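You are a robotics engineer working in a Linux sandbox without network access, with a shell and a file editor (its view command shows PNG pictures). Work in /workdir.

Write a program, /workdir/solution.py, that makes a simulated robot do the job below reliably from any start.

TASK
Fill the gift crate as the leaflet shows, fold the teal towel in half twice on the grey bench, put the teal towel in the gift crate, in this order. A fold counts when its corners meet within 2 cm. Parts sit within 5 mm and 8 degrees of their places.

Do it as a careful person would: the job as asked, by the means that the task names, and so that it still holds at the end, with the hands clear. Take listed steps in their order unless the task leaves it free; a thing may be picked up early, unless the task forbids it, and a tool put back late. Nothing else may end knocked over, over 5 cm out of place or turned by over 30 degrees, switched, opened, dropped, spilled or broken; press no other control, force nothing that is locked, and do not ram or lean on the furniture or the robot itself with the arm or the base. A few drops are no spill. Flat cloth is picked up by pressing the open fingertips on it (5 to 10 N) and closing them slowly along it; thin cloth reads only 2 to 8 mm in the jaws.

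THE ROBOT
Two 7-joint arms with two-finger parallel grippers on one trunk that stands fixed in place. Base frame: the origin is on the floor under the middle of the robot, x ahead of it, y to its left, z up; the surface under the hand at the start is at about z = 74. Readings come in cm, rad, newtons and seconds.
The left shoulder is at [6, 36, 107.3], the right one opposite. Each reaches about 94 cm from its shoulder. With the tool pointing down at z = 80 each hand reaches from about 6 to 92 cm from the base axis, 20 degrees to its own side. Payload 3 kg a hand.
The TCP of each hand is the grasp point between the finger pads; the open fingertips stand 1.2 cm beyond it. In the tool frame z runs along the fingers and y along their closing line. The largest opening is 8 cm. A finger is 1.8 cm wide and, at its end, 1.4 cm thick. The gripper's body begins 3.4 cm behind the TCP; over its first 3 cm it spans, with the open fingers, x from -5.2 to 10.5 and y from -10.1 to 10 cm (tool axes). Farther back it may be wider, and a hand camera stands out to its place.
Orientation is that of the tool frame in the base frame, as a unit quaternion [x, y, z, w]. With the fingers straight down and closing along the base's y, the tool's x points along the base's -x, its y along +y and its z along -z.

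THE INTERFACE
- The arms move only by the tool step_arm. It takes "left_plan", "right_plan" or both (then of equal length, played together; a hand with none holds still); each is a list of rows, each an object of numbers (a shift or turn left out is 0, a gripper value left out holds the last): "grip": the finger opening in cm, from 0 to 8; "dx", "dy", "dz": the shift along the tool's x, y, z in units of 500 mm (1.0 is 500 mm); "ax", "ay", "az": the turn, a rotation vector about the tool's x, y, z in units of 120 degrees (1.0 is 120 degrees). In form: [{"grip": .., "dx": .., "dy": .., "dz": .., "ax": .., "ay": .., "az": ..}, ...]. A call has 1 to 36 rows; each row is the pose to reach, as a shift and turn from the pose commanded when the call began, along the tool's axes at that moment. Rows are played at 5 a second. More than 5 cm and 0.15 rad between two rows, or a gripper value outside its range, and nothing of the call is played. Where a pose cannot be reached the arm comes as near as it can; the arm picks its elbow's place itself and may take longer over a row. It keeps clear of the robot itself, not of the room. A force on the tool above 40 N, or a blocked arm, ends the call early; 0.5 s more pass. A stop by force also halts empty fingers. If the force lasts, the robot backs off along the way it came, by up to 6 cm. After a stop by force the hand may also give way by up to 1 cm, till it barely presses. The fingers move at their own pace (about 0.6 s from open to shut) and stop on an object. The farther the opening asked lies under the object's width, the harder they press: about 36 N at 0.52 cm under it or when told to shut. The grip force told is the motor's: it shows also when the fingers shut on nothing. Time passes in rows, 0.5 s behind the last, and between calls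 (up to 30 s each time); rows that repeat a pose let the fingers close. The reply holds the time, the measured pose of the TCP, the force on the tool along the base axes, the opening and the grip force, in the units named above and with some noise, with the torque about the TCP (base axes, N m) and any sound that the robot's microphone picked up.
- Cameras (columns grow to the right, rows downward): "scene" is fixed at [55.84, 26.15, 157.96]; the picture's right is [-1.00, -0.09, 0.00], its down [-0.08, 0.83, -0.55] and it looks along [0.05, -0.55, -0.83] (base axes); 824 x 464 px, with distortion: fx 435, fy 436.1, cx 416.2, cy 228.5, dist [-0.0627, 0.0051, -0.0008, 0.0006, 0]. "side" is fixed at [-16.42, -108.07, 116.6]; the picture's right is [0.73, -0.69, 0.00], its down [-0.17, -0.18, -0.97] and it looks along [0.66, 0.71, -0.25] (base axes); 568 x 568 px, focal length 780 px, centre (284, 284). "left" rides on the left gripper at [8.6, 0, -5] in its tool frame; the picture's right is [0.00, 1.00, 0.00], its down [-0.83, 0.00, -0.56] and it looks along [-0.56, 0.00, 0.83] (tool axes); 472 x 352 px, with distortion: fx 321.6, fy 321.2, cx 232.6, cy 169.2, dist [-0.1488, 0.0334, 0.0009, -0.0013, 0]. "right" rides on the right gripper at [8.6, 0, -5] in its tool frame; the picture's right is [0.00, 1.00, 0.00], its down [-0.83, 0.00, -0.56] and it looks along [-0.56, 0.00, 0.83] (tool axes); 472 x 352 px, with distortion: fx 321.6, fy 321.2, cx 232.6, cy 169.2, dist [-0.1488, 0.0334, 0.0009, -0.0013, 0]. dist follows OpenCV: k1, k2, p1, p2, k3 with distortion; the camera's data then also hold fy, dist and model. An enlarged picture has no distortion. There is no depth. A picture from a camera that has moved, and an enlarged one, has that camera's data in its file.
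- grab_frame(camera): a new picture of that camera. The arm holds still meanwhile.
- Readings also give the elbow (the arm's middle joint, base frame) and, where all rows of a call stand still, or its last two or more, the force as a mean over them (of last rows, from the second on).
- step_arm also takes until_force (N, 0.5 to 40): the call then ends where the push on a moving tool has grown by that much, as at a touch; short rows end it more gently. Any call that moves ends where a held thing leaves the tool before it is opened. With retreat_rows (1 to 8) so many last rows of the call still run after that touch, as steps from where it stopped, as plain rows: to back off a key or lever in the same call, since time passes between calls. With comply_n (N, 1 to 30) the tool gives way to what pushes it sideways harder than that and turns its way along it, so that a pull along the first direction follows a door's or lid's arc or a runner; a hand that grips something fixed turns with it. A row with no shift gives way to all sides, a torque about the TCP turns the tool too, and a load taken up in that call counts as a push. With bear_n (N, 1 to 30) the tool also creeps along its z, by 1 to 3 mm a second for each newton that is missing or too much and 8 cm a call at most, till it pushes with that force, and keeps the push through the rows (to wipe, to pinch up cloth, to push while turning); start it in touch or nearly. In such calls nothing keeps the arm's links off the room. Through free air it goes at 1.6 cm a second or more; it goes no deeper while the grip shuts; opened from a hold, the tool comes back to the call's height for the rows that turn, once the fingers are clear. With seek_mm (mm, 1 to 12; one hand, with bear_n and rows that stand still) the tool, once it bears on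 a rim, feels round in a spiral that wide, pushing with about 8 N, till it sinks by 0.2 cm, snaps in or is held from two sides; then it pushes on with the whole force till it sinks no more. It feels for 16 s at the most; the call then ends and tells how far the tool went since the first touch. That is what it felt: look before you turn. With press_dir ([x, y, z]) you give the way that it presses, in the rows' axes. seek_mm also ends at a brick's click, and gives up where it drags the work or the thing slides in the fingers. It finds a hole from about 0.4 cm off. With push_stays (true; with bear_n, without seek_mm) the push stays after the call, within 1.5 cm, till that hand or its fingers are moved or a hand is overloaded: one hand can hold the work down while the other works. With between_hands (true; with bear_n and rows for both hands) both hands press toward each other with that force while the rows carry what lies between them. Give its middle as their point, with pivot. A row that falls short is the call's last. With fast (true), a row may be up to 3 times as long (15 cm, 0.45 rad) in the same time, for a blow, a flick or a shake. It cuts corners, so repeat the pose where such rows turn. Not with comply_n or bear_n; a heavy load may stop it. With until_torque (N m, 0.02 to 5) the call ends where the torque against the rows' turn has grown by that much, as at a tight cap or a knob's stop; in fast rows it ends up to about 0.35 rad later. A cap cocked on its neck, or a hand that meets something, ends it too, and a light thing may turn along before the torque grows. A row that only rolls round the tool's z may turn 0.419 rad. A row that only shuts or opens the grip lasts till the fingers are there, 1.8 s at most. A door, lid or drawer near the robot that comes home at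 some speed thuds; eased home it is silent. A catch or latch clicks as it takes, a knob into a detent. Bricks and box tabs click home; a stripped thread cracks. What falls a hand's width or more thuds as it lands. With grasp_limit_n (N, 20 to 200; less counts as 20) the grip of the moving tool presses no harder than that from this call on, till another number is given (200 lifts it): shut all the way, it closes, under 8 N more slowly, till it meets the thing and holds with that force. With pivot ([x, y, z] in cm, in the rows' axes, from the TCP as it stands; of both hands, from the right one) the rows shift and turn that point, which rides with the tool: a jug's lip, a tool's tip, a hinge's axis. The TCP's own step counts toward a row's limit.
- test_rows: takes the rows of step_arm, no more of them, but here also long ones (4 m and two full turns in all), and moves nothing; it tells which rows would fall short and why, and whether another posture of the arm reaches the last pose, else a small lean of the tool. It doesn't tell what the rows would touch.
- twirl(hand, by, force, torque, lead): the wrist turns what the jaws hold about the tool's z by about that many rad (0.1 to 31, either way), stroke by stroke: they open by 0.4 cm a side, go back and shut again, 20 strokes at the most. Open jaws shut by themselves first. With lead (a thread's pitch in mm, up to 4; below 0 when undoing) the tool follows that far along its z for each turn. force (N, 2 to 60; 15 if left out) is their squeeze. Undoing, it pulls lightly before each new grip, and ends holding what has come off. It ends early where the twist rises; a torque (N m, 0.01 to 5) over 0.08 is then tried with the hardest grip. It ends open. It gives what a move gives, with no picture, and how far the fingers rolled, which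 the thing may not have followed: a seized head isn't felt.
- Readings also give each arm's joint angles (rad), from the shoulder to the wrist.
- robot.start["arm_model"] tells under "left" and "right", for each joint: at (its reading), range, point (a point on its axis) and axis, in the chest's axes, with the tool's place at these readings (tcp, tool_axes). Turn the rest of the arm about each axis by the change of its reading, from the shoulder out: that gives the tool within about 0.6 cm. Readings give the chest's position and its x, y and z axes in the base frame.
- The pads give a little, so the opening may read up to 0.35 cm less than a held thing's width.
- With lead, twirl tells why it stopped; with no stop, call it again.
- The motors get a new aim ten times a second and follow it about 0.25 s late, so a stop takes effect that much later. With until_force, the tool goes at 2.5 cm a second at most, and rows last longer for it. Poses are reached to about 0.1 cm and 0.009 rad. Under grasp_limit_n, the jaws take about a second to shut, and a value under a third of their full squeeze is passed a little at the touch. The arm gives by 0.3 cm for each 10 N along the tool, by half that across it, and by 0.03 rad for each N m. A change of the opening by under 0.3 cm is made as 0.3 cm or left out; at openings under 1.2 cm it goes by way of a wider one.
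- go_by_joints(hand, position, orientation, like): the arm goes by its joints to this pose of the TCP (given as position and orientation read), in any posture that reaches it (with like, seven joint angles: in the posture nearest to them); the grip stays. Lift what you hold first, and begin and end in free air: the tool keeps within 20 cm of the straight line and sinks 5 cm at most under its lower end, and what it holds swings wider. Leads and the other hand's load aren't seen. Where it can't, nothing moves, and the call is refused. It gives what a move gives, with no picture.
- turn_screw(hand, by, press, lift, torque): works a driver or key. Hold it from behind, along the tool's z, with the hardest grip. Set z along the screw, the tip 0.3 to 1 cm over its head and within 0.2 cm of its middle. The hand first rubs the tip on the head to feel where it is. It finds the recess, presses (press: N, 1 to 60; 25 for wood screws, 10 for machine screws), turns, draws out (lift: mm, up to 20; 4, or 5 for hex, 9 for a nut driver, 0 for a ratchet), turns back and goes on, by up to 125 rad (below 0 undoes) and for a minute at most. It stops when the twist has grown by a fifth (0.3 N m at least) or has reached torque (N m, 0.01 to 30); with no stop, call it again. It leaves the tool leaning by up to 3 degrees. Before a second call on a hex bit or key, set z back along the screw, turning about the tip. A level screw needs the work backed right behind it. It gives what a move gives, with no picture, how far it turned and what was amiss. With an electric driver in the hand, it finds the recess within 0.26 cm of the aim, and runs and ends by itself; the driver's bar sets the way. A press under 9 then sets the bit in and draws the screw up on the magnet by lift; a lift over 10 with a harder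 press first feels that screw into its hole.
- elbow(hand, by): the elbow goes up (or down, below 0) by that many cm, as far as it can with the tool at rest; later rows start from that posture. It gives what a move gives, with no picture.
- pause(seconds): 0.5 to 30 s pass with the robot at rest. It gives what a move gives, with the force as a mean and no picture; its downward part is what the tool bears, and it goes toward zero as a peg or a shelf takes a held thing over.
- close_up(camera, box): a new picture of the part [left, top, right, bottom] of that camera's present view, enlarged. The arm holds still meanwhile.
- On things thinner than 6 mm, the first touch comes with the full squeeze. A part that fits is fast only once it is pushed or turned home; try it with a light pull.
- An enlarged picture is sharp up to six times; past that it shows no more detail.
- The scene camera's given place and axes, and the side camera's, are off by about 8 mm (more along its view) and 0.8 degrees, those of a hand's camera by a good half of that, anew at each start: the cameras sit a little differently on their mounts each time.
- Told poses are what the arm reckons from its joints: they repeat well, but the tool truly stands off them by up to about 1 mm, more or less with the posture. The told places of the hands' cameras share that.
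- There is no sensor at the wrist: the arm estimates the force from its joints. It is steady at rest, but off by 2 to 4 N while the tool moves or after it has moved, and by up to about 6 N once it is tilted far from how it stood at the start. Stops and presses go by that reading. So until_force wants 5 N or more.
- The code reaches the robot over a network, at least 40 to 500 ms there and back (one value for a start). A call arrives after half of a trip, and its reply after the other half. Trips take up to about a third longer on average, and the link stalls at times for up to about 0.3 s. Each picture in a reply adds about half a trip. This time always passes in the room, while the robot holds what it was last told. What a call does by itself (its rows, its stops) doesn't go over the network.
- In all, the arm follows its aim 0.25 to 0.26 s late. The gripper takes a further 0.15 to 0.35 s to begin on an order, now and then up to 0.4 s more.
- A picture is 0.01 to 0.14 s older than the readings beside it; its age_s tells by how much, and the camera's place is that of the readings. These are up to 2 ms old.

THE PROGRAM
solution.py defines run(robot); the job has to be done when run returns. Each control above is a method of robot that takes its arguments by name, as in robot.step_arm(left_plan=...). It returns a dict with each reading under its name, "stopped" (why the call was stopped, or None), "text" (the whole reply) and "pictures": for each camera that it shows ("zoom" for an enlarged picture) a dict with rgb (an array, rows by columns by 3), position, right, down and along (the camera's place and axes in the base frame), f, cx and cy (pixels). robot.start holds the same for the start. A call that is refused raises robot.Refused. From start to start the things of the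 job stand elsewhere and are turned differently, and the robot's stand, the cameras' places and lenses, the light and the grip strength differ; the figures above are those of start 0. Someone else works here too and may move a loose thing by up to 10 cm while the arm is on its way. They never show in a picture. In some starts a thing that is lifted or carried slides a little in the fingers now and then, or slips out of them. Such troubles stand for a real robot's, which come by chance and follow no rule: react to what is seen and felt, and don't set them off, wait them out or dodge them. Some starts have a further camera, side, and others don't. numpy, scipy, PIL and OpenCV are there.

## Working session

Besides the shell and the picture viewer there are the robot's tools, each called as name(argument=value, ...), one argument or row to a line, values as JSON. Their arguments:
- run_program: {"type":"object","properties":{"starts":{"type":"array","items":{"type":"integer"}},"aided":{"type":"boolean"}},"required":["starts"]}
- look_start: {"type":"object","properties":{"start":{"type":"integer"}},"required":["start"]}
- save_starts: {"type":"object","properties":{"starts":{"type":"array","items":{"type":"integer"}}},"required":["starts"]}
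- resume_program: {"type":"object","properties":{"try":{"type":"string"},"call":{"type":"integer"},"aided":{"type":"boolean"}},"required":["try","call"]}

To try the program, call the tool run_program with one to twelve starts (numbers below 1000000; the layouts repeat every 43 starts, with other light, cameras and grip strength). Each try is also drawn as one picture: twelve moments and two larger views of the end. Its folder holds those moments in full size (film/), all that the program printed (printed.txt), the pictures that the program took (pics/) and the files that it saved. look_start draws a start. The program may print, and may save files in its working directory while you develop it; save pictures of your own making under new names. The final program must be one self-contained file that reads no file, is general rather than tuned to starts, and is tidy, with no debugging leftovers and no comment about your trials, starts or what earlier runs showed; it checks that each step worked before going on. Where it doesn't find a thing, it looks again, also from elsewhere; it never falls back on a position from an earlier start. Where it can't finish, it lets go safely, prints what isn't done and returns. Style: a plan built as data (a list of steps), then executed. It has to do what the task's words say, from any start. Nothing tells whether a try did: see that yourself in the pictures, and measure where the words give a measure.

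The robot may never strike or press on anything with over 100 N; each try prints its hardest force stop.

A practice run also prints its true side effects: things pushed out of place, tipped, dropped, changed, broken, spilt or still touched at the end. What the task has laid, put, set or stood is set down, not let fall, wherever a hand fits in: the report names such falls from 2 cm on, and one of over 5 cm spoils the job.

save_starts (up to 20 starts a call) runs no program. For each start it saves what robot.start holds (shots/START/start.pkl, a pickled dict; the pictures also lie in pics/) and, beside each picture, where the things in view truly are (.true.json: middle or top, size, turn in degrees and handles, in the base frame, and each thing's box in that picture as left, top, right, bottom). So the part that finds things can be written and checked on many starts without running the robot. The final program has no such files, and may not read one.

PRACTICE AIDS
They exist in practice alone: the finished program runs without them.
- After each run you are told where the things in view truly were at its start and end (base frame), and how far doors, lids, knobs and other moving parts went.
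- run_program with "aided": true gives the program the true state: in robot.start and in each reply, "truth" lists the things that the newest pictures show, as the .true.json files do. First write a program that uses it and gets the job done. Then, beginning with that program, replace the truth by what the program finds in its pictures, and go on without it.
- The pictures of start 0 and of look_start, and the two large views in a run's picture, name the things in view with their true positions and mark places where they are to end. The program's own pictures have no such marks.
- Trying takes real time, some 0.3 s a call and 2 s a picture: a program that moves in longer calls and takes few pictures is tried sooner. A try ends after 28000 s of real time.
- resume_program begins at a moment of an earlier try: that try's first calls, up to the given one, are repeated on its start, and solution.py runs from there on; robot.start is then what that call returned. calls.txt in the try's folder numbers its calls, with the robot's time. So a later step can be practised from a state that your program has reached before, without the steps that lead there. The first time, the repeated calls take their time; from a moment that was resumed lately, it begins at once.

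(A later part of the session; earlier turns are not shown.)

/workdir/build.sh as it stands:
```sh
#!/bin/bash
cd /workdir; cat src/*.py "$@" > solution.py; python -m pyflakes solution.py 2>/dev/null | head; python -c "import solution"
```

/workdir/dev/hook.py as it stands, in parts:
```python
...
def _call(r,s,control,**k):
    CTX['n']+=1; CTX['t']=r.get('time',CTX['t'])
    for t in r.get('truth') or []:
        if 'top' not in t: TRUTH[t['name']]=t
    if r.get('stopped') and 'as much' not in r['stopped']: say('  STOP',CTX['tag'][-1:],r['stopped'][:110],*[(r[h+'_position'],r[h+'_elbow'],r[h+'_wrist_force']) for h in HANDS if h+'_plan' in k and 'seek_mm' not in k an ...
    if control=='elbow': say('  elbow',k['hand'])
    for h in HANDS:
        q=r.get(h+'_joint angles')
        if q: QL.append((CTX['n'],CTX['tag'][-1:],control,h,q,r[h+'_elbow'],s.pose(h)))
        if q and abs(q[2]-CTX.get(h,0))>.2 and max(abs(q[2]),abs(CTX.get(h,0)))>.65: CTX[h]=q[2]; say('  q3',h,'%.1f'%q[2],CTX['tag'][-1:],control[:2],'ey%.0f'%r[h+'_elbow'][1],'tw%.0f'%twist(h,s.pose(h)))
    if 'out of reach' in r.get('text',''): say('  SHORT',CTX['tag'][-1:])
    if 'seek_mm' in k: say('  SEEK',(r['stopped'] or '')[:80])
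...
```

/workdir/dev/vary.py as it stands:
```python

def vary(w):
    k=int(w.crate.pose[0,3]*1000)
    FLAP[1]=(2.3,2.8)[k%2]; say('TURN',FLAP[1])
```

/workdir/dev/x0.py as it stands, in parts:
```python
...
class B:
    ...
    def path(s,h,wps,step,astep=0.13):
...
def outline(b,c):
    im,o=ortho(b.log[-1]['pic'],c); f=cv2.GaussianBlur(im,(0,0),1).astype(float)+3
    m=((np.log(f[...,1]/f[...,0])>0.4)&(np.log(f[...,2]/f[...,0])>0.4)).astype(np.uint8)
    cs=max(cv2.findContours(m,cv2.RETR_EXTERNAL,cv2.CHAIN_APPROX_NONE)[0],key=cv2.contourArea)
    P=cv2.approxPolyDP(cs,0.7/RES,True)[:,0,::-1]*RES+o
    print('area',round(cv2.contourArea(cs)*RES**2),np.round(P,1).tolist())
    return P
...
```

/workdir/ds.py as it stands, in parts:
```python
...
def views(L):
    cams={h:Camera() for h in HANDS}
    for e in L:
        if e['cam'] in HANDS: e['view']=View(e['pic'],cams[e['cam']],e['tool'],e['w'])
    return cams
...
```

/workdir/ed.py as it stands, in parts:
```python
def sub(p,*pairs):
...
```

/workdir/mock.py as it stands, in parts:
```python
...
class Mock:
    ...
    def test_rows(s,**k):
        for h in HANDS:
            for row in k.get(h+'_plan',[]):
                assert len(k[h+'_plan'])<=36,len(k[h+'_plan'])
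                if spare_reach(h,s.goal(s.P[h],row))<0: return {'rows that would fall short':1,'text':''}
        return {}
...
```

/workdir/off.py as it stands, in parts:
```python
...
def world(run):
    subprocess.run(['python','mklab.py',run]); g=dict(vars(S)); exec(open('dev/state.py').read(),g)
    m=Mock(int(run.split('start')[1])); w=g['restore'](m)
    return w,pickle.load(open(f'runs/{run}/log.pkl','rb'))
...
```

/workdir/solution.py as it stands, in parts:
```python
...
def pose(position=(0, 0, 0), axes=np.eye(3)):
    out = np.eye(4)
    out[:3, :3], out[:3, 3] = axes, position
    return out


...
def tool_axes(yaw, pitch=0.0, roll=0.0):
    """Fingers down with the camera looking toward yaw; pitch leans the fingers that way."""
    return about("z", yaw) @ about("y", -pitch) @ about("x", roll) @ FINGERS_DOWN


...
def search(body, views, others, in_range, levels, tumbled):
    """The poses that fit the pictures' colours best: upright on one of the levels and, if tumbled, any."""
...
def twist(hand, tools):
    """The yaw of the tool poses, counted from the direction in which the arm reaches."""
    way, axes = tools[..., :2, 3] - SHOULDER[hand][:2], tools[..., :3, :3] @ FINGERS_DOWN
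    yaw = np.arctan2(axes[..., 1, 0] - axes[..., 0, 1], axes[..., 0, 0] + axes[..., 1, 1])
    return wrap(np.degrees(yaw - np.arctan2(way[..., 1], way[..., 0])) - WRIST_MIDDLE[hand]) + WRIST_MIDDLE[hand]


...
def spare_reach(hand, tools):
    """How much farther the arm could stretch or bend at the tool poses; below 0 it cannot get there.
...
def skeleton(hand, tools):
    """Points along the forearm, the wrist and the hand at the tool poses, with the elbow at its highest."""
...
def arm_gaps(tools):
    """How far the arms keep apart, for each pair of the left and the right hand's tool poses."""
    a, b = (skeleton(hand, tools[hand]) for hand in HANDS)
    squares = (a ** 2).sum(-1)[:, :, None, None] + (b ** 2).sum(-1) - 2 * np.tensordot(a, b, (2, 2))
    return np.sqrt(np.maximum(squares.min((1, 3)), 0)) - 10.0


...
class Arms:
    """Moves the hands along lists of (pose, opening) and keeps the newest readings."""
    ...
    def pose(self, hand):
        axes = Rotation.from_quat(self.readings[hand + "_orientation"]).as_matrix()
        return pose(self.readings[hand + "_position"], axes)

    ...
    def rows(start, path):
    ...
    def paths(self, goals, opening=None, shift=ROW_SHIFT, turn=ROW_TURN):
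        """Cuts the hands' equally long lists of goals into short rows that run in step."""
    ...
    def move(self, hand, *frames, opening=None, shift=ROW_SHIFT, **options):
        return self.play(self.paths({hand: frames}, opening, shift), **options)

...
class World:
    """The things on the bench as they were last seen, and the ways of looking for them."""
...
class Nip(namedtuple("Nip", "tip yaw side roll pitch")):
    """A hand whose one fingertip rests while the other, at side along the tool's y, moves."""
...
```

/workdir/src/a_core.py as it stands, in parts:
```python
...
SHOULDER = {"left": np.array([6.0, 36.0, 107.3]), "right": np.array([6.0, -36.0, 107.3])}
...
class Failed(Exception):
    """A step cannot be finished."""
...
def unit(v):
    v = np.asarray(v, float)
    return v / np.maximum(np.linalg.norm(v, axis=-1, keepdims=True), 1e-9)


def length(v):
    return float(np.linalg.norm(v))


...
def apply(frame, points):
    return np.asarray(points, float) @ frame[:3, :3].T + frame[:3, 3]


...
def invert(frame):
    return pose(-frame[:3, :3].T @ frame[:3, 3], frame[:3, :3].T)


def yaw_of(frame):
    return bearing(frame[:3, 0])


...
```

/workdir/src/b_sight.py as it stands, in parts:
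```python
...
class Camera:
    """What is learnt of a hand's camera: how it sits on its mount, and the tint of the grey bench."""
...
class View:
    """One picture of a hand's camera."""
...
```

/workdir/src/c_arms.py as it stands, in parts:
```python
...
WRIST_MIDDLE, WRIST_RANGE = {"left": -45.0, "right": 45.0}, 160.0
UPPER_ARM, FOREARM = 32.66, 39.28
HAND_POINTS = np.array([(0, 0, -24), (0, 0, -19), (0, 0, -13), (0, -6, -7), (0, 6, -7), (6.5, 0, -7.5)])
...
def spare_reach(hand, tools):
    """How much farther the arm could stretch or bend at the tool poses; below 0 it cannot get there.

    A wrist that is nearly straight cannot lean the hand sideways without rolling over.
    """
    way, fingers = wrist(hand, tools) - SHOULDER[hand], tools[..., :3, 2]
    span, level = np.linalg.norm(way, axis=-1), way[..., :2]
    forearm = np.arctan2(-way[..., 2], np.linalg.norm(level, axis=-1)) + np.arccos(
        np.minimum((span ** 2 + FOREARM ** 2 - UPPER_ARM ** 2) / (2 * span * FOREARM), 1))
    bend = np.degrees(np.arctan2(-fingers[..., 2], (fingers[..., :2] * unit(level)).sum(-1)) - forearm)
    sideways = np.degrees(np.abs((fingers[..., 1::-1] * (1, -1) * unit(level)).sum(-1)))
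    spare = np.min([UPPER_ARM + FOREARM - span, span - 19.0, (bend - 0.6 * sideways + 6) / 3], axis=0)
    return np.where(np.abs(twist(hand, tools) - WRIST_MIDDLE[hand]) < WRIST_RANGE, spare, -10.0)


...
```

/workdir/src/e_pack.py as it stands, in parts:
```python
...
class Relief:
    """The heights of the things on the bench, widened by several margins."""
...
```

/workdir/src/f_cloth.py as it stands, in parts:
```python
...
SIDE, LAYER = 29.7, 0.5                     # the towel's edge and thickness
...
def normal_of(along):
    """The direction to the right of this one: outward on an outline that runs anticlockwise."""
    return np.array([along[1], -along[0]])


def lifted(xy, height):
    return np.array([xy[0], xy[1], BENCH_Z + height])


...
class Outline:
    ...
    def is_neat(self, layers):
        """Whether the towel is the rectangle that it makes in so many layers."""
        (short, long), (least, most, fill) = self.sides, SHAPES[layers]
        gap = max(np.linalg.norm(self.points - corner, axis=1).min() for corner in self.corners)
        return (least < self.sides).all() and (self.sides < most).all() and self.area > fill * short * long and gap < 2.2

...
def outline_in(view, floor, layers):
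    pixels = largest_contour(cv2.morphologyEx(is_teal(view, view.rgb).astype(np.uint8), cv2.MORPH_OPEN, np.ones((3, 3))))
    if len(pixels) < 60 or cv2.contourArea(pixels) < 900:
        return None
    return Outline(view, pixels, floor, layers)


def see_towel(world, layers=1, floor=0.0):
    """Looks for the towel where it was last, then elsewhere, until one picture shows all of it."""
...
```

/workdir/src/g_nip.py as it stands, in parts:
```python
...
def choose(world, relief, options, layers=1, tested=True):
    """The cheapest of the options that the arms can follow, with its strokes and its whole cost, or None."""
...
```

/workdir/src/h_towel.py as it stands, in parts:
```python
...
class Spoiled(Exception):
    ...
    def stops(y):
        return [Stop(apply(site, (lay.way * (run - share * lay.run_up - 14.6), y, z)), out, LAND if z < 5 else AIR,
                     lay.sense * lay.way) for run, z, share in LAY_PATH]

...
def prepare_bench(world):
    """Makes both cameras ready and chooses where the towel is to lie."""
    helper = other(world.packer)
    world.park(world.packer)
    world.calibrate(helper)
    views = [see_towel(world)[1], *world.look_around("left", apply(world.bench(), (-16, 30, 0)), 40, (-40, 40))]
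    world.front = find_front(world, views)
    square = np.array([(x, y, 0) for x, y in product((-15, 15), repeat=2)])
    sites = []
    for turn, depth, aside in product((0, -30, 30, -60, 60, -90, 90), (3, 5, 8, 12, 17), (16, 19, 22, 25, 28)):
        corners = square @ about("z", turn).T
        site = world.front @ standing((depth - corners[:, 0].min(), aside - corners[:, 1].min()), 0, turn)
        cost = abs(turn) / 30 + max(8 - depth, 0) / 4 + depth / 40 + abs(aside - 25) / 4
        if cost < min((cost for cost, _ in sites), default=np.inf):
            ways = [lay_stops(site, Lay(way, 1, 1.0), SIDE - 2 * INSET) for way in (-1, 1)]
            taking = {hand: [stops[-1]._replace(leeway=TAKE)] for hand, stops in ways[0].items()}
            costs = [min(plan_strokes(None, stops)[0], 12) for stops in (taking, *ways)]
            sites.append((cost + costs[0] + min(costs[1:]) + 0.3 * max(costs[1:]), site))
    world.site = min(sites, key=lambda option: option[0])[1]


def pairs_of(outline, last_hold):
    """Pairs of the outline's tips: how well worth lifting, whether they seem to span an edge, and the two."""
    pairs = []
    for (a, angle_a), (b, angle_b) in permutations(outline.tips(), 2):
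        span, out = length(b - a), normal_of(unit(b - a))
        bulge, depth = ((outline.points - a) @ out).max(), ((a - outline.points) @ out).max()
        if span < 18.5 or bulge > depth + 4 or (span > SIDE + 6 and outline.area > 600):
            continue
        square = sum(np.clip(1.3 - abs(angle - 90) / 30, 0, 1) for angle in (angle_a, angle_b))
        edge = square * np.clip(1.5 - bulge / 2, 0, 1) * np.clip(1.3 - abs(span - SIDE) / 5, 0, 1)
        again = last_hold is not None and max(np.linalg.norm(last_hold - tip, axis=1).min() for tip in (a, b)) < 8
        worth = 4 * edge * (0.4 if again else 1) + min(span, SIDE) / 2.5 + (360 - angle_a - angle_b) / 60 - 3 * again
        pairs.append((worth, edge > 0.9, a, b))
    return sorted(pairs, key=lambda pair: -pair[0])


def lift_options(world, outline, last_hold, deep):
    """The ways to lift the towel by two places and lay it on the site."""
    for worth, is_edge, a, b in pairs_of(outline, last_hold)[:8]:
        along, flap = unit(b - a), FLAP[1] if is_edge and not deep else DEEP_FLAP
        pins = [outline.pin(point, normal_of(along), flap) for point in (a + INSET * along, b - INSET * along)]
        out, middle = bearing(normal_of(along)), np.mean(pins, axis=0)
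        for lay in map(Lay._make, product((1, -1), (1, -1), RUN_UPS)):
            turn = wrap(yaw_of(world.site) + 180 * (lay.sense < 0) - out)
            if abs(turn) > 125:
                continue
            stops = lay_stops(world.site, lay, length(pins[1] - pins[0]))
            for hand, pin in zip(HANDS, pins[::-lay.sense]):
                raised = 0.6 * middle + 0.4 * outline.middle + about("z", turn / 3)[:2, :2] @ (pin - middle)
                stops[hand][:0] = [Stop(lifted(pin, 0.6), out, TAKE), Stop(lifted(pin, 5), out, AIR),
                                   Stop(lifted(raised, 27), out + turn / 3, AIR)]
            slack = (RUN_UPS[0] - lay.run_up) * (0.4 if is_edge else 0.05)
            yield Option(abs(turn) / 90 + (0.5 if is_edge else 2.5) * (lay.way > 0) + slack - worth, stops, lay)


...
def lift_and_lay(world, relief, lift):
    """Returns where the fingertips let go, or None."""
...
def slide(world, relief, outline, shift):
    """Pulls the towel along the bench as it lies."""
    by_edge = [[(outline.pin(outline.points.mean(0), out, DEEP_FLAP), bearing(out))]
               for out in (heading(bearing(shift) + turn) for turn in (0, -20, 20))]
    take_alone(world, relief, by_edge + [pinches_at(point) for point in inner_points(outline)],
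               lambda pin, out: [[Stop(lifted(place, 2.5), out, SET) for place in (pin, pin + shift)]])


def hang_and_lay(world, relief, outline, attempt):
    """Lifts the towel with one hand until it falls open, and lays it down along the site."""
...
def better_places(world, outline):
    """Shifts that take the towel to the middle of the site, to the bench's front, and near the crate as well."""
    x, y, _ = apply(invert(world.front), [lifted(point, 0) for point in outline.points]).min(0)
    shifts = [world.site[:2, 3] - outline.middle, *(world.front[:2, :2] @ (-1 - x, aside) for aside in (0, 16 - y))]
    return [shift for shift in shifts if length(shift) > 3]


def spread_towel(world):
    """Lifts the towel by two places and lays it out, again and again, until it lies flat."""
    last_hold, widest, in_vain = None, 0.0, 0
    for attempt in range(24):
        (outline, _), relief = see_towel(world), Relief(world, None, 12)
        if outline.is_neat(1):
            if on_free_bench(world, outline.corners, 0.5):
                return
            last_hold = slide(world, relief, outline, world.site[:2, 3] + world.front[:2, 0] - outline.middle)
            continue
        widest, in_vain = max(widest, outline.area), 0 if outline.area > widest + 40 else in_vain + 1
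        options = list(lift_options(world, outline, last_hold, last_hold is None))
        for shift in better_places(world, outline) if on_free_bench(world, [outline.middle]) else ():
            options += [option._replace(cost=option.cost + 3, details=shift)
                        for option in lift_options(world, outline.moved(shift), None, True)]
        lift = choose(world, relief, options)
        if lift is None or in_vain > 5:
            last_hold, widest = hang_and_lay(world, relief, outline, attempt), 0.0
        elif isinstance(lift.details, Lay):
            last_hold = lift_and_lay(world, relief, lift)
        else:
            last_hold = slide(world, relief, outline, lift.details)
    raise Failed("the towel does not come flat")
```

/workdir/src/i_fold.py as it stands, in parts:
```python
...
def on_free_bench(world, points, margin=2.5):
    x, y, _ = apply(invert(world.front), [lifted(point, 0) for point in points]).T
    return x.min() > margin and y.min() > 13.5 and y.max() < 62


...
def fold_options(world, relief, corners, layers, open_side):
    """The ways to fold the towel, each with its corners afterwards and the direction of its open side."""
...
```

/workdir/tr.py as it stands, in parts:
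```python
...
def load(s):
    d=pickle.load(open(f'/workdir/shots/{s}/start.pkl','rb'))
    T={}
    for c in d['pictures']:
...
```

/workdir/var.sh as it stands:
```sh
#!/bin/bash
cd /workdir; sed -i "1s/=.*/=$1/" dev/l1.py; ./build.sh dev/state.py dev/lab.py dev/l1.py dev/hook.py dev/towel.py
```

```bash
cd /workdir && cat > qs.py <<'EOF'
"""qs.py RUN n... : joints at these calls"""
import sys,pickle,numpy as np
from solution import *
np.set_printoptions(suppress=True,precision=1,linewidth=170)
Q=pickle.load(open(f'runs/{sys.argv[1]}/q.pkl','rb'))
for n in map(int,sys.argv[2:]):
    E=[e for e in Q if e[0]==n]
    for _,tag,c,h,q,el,T in E: print(n,h[0],np.array(q),'el',np.round(el),'at',np.round(T[:3,3]),'z',np.round(T[:3,2]*10),'tw%.0f sp%.1f'%(twist(h,T),spare_reach(h,T)),'gap%.1f'%arm_gaps({e[3]:e[6][None] for e in E})[0,0])
EOF
python qs.py 052_start21 60 77 89 110; python qs.py 052_start8 226 258 359;  python qs.py 052_start17 247 303; python qs.py 052_start29 50
cat > dev/l1.py <<'EOF'
def run(robot):
    w=World(Arms(robot)); a=w.arms
    a.move('left',pose((50,50,125),tool_axes(0)))
    for z,roll in ((77,0),(77,24),(101,0)):
        out=[]
        for y in (-20,0,15,25,35,42):
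            xs=np.arange(44,14,-1.5); F=[Nip(np.array([x,y,z-1.2]),90,1,roll,0).pose() for x in xs]
            P=a.paths({'right':[pose((45,y,100),tool_axes(90))]},shift=40.,turn=1.2)['right']
            r=robot.test_rows(right_plan=a.rows(a.pose('right'),P+[(f,None) for f in F]))['text']
            import re; m=re.search(r'row (\d+): ([^;]*)',r)
            if m: k=max(int(m.group(1))-1-len(P),0); S=skeleton('right',F[k][None])[0]; out.append('%d:%.0f %s r%.1f'%(y,xs[k],m.group(2)[-9:],np.linalg.norm(S[:,:2],axis=1).min()))
        print(z,roll,*out,sep=' | ')
EOF
./build.sh dev/l1.py
```

```text
60 l [-0.1  1.  -0.   0.5  0.   1.6 -2.2] el [ 37.  38. 118.] at [ 83.  42. 108.] z [  0.   0. -10.] tw-125 sp0.0 gap15.8
60 r [ 0.3  0.6  0.4  1.5 -0.4  0.6 -0. ] el [ 27. -25. 130.] at [ 67.  15. 108.] z [ 4.  3. -8.] tw17 sp8.9 gap15.8
77 l [-0.4  0.4 -0.1  2.1  0.2  0.6 -2.7] el [ 25.  44. 133.] at [60. 61. 86.] z [  1.  -1. -10.] tw-146 sp15.6 gap71.9
77 r [-0.4 -0.5 -0.1  2.4 -0.   1.2 -0.5] el [ -0. -34. 139.] at [ 42. -56. 111.] z [  0.   0. -10.] tw29 sp21.3 gap71.9
89 l [ 0.3  0.8 -0.2  1.9  0.1  0.7  0.2] el [ 33.  29. 125.] at [67. 32. 76.] z [ -1.   1. -10.] tw11 sp16.4 gap7.6
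89 r [ 0.8  1.   0.3  1.5 -0.6  0.4  1.3] el [ 25. -12. 118.] at [42. 29. 76.] z [ 2.  3. -9.] tw-52 sp10.4 gap7.6
110 l [-0.2  0.4 -0.2  2.2  0.4  0.7  0.3] el [ 24.  41. 134.] at [57. 57. 86.] z [  0.  -1. -10.] tw38 sp16.3 gap70.5
110 r [ 0.  -0.5 -0.5  2.4 -0.2  1.2 -0.3] el [ -3. -40. 139.] at [ 42. -56. 111.] z [ -0.  -0. -10.] tw29 sp21.5 gap70.5
226 l [ 0.   1.1  0.2  1.1 -0.1  0.9 -2.7] el [ 38.  33. 115.] at [82. 22. 80.] z [  0.  -1. -10.] tw-153 sp3.6 gap7.5
226 r [ 0.5  0.9  0.3  1.6 -0.2  0.4  0.5] el [ 30. -19. 121.] at [59. 17. 80.] z [  1.   3. -10.] tw-27 sp10.4 gap7.5
258 l [ 0.3  1.3  0.2  0.8 -0.4  1.1 -2.4] el [ 37.  26. 108.] at [82. 13. 76.] z [  1.   2. -10.] tw-145 sp1.0 gap6.4
258 r [ 0.4  0.8  0.3  1.8 -0.4  0.3  0.6] el [ 32. -24. 123.] at [59.  6. 76.] z [  2.   2. -10.] tw-20 sp10.3 gap6.4
359 l [ 0.4 -0.5 -0.3  2.5 -0.2  1.2  0.2] el [ -1.  42. 139.] at [ 46.  33. 111.] z [ -0.  -0. -10.] tw4 sp20.5 gap59.1
359 r [-0.2 -0.5 -0.3  2.4 -0.1  1.2 -0.4] el [ -2. -37. 139.] at [ 42. -56. 111.] z [  0.   0. -10.] tw29 sp21.2 gap59.1
247 l [ 0.   0.2  0.1  2.4 -0.   0.4 -1.5] el [ 22.  35. 136.] at [58. 33. 86.] z [  1.   0. -10.] tw-87 sp13.9 gap32.1
247 r [-0.1  0.3  0.6  2.2 -0.4  0.6 -0.8] el [ 23. -34. 135.] at [ 57. -10.  91.] z [  1.  -0. -10.] tw61 sp16.6 gap32.1
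303 l [ 0.2  1.2  0.2  1.  -0.4  1.  -2.3] el [ 37.  27. 112.] at [79. 12. 76.] z [  1.   2. -10.] tw-146 sp3.1 gap7.6
303 r [ 0.4  0.8  0.3  2.  -0.6  0.2  0.8] el [ 31. -24. 125.] at [55.  5. 76.] z [  2.   2. -10.] tw-23 sp8.6 gap7.6
50 l [-0.2 -1.2 -0.2  2.9 -0.2  1.4 -1.8] el [-20.  32. 127.] at [ 26.  45. 108.] z [  0.   0. -10.] tw-116 sp6.2 gap51.8
50 r [-0.5 -0.5 -0.   2.4 -0.   1.2 -0.5] el [  0. -33. 139.] at [ 42. -56. 111.] z [  0.  -0. -10.] tw29 sp21.3 gap51.8
```

resume_program(
  try="052_start29",
  call=1,
  aided=true,
)

```text
start 29: the program ran to its end; ended at 7 s after 19 calls; force stops 0; side effects: none; picture: runs/053_start29/film.png
truly, at the start (base frame, cm): gift crate middle [44.3, 5.5, 76.5], turned -90.0 degrees; small shampoo bottle middle [47.9, -17.7, 78.8], turned -90.0 degrees; small body wash bottle middle [60.7, -21.9, 78.4], turned -25.0 degrees; small lotion bottle middle [47.9, -11.3, 78.8], turned -90.0 degrees; hand cream jar middle [31.2, -11.8, 76.6], turned -90.0 degrees; guest soap carton middle [42.2, -14.5, 77.5], turned -90.0 degrees; lip balm middle [29.0, -23.3, 77.3], turned 68.0 degrees; scent roller middle [37.0, -10.3, 78.4], turned -90.0 degrees; nail brush carton middle [37.0, -17.0, 77.0], turned -90.0 degrees; gift card middle [58.9, -14.5, 78.9], turned -90.0 degrees; teal towel middle [51.7, 40.7, 76.3], its own corners [[44.7, 37.9, 76.4], [49.4, 45.0, 74.3], [44.3, 42.6, 74.3], [61.0, 31.8, 74.3]], 23% lying open; grey bench top [63.5, -8.5, 74.0], turned -90.0 degrees; gift crate top [37.8, 5.5, 74.6], turned -90.0 degrees; toiletries holder middle [44.0, -14.5, 75.7], turned -90.0 degrees; gift set leaflet middle [79.3, -9.6, 87.3], turned -94.0 degrees
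truly, at the end (base frame, cm): gift crate middle [44.3, 5.5, 76.5], turned -90.0 degrees; small shampoo bottle middle [47.9, -17.7, 78.8], turned -90.0 degrees; small body wash bottle middle [60.7, -21.9, 78.4], turned -25.0 degrees; small lotion bottle middle [47.9, -11.3, 78.8], turned -90.0 degrees; hand cream jar middle [31.2, -11.8, 76.6], turned -90.0 degrees; guest soap carton middle [42.2, -14.5, 77.5], turned -90.0 degrees; lip balm middle [29.0, -23.3, 77.3], turned 68.0 degrees; scent roller middle [37.0, -10.3, 78.4], turned -90.0 degrees; nail brush carton middle [37.0, -17.0, 77.0], turned -90.0 degrees; gift card middle [58.9, -14.5, 78.9], turned -90.0 degrees; teal towel middle [51.7, 40.7, 76.3], its own corners [[44.7, 37.9, 76.4], [49.4, 45.0, 74.3], [44.3, 42.6, 74.3], [61.0, 31.8, 74.3]], 23% lying open; grey bench top [63.5, -8.5, 74.0], turned -90.0 degrees; gift crate top [37.8, 5.5, 74.6], turned -90.0 degrees; toiletries holder middle [44.0, -14.5, 75.7], turned -90.0 degrees; gift set leaflet middle [79.3, -9.6, 87.3], turned -94.0 degrees
77 | 0 | 25:20 ot's body r14.0 | 35:44 stretched r22.5 | 42:44 stretched r21.3
77 | 24 | -20:20 ot's body r22.3 | 0:20 ot's body r9.8 | 15:20 ot's body r10.3 | 25:22 other arm r10.4 | 35:44 stretched r19.7 | 42:44 stretched r18.6
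101 | 0 | -20:17 shoulder) r22.8 | 25:23 other arm r15.7 | 35:44 stretched r22.5 | 42:44 stretched r21.3
```

```bash
cd /workdir && cat > /tmp/e.py <<'EOF'
import sys; sys.path.insert(0,'/workdir')
from ed import sub
sub('src/c_arms.py',
("UPPER_ARM, FOREARM = 32.66, 39.28","UPPER_ARM, FOREARM, TRUNK = 32.66, 39.28, 14.5"),
('''    spare = np.min([UPPER_ARM + FOREARM - span, span - 19.0, (bend - 0.6 * sideways + 6) / 3], axis=0)
''','''    past = np.clip(-unit(level) @ SHOULDER[hand][:2], 0, np.linalg.norm(level, axis=-1))[..., None] * unit(level)
    spare = np.min([UPPER_ARM + FOREARM - span, span - 19.0, (bend - 0.6 * sideways + 6) / 3,
                    np.linalg.norm(SHOULDER[hand][:2] + past, axis=-1) - TRUNK], axis=0)
'''))
sub('src/h_towel.py',
('''        if cost < min((cost for cost, _ in sites), default=np.inf):
''','''        if cost < min((cost for cost, _ in sites), default=np.inf) and on_free_bench(world, apply(site, 1.05 * square), 1):
'''),
(("def pairs_of","def lift_options"),'''def pairs_of(outline, last_hold):
    """Pairs of the outline's tips: how well worth lifting, whether they seem to span an edge, and the two.

    What has hung lowest, or sticks out farthest, is likely to be one of the towel's own corners.
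    """
    pairs, tips = [], outline.tips()
    origin = outline.points.mean(0) if last_hold is None else last_hold.mean(0)
    corner = max((tip for tip, _ in tips), key=lambda tip: length(tip - origin), default=None)
    for (a, angle_a), (b, angle_b) in permutations(tips, 2):
        span, out = length(b - a), normal_of(unit(b - a))
        bulge, depth = ((outline.points - a) @ out).max(), ((a - outline.points) @ out).max()
        if span < 18.5 or bulge > depth + 4 or (span > SIDE + 6 and outline.area > 600):
            continue
        square = sum(np.clip(1.3 - abs(angle - 90) / 30, 0, 1) for angle in (angle_a, angle_b))
        edge = square * np.clip(1.5 - bulge / 2, 0, 1) * np.clip(1.3 - abs(span - SIDE) / 5, 0, 1)
        again = last_hold is not None and max(np.linalg.norm(last_hold - tip, axis=1).min() for tip in (a, b)) < 8
        worth = 4 * edge * (0.4 if again else 1) + min(span, SIDE) / 2.5 + (360 - angle_a - angle_b) / 60 - 4 * again
        worth += 3 * (corner is a or corner is b) * (outline.area < 600)
        pairs.append((worth, edge > 0.9, a, b))
    return sorted(pairs, key=lambda pair: -pair[0])


'''),
(("def spread_towel",None),'''def spread_towel(world):
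    """Lifts the towel by two places and lays it out, again and again, until it lies flat and can be folded."""
    last_hold, widest, in_vain = None, 0.0, 0
    for attempt in range(24):
        (outline, _), relief = see_towel(world), Relief(world, None, 12)
        flat, back = outline.is_neat(1), world.site[:2, 3] + world.front[:2, 0] - outline.middle
        if flat and on_free_bench(world, outline.corners, 0.5) and choose(
                world, relief, fold_options(world, relief, outline.corners, 1, None)):
            return
        if flat and length(back) > 2:
            last_hold = slide(world, relief, outline, back)
            continue
        widest, in_vain = max(widest, outline.area), 0 if outline.area > widest + 40 else in_vain + 1
        deep = last_hold is None and not flat
        options = list(lift_options(world, outline, last_hold, deep))
        for shift in better_places(world, outline) if on_free_bench(world, [outline.middle]) else ():
            moved = lift_options(world, outline.moved(shift), None if last_hold is None else last_hold + shift, deep)
            options += [option._replace(cost=option.cost + 2.5 + in_vain, details=shift) for option in moved]
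        lift = choose(world, relief, options)
        if lift is None or in_vain > 5:
            last_hold, widest = hang_and_lay(world, relief, outline, attempt), 0.0
        elif isinstance(lift.details, Lay):
            last_hold = lift_and_lay(world, relief, lift)
        else:
            slide(world, relief, outline, lift.details)
            last_hold = None if last_hold is None else last_hold + lift.details
    raise Failed("the towel does not come flat")
'''))
sub('src/i_fold.py',
("    x, y, _ = apply(invert(world.front), [lifted(point, 0) for point in points]).T\n","    x, y, _ = apply(invert(world.front), [lifted(point, 0) for point in points]).T\n"))
sub('dev/hook.py',("if 'out of reach' in r.get('text',''):","if 'out of reach' in r.get('text','') and control!='elbow':"))
EOF
python /tmp/e.py; ./build.sh dev/hook.py dev/towel.py dev/vary.py dev/only.py; for s in 29 37 2 10 5; do grep -A3 'RESULT fold2' runs/052_start$s/trace.txt | grep -v sight | tail -n 2 | cut -c1-100 | tr '\n' ' '; grep 'RESULT crate' runs/052_start$s/trace.txt | sed 's/.*\] \[/[/'; done
cat > /tmp/b.py <<'EOF'
import sys; sys.path.insert(0,'/workdir')
from off import *
from ds import log,views
for run,idx in (('052_start8',(17,18)),('052_start17',(17,18)),('052_start5',(17,18)),('052_start29',(17,)),('052_start21',(17,))):
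    w,L=world(run); cams=views(L)
    w.calibrate=lambda h:None; w.park=lambda h:None
    S.find_front=lambda w,v:w.front; S.see_towel=lambda w:(0,0); w.look_around=lambda *a:[]
    S.prepare_bench(w); s=invert(w.front)@w.site; print(run,'site',s[:2,3],round(yaw_of(s)))
    rl=Relief(w,None,12)
    for i in idx:
        e=L[i]; c=Camera(); c.mount=e['mount']; v=View(e['pic'],c,e['tool'],e['w']); o=outline_in(v,0,1)
        lh=None if i==17 else apply(w.site,[(-11.6,10,0),(-11.6,-10,0)])[:,:2]
        ops=list(lift_options(w,o,lh,lh is None))
        for sh in better_places(w,o): ops+=[p._replace(cost=p.cost+2.5,details=sh) for p in lift_options(w,o.moved(sh),None if lh is None else lh+sh,lh is None)]
        r=S.choose.__closure__[0].cell_contents if 0 else choose(w,rl,ops,1,False)
        C=np.array(e['T']['teal towel']['own_corners'])[:,:2]+(0 if isinstance(r.details,Lay) else r.details)
        print('  ',i,'%.1f'%r.cost,r.details,[round(np.linalg.norm(C-st[0].tip[:2],axis=1).min()) for st in r.stops.values()])
EOF
python /tmp/b.py
```

```text
441|963 chose 0.1 floor 0.6 [('l', -1, 0, 0, -90)]  447|976 pinch [('left', 0.95, 76.28, 0, 0, -16)] [-5.09  0.81]
169|332 chose 1.8 floor 0.6 [('l', 1, 0, -6, -89)]  175|347 pinch [('left', 1.13, 76.3, 0, 0, 3)] [-7.33  1.35]
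157|269 chose 0.3 floor 0.6 [('l', -1, -6, 0, -91)]  163|282 pinch [('left', 1.37, 76.32, 0, 0, 13)] [-5.72  0.46]
165|275 chose 0.2 floor 0.6 [('l', -1, 0, 0, -98)]  171|288 pinch [('left', 1.14, 76.31, 0, 0, 3)] [-5.39  0.53]
359|671 chose 2.3 floor 0.6 [('l', 1, -6, -12, -90)]  365|685 pinch [('left', 1.02, 76.14, 0, 0, 24)] [-7.12  1.12]
052_start8 site [18. 37.] 0
   17 -8.2 [-12.1   0. ] [5, 5]
   18 -11.2 Lay(way=-1, sense=1, run_up=1.0) [5, 1]
052_start17 site [18. 34.] 0
   17 -10.4 [-14.9   0.5] [4, 5]
   18 -14.2 [-1.9 -4.2] [8, 4]
052_start5 site [18. 40.] 0
   17 -11.8 Lay(way=-1, sense=-1, run_up=1.0) [7, 6]
   18 -16.0 Lay(way=-1, sense=1, run_up=1.0) [5, 2]
052_start29 site [23. 37.] 0
   17 -7.4 [-21.8   0.4] [3, 5]
052_start21 site [18. 40.] 0
   17 -13.1 Lay(way=-1, sense=-1, run_up=1.0) [7, 4]
```

```bash
cd /workdir; wc -l src/*.py; ls dev; cat build.sh mk.sh tt.sh
```

```text
   303 src/a_core.py
   383 src/b_sight.py
   211 src/c_arms.py
   266 src/d_world.py
   381 src/e_pack.py
   149 src/f_cloth.py
   226 src/g_nip.py
   211 src/h_towel.py
   212 src/i_fold.py
    31 src/z_run.py
  2373 total
aid1.py
drop.py
e1.py
e10.py
e11.py
e12.py
e13.py
e14.py
e15.py
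e16.py
e17.py
e18.py
e2.py
e3.py
e4.py
e5.py
e6.py
e7.py
e8.py
e9.py
hook.py
l1.py
lab.py
only.py
probe.py
state.py
t1.py
towel.py
vary.py
x0.py
x1.py
x2.py
#!/bin/bash
cd /workdir; cat src/*.py "$@" > solution.py; python -m pyflakes solution.py 2>/dev/null | head; python -c "import solution"
#!/bin/bash
# mk.sh LINES start...
n=$1; shift
for s in "$@"; do (mkdir -p /tmp/m$s/v; cd /tmp/m$s; OMP_NUM_THREADS=1 timeout 550 python /workdir/mock.py $s 2>&1 | grep -v cloth | tail -n 3 | cut -c1-200; grep -v -e 'sheet err' -e RESULT -e stock -e sight trace.txt | cut -d' ' -f2- | sed 's/open.*//' | cut -c1-130 | head -$n )  > /tmp/m$s.out & done; wait
for s in "$@"; do echo == $s; cat /tmp/m$s.out; done
#!/bin/bash
# tt.sh RUN : compact towel traces
for d in /workdir/runs/$1*; do echo "== $(basename $d)"; grep -v -e 'stock' -e RELOC -e 'sheet err' -e '^.*end$' -e "SHORT \[\]" $d/trace.txt | cut -d' ' -f2- | sed -e 's/see L/L/; s/area //; s/ gap.*LOG /#/; s/RESULT //' -e "s/[][(),']//g; s/left/l/g; s/right/r/g; s/  */ /g" | grep -e "${2:-.}" | cut -c1-${3:-95} | tr '\n' ';' | cut -c1-${4:-1500}; echo; done
```

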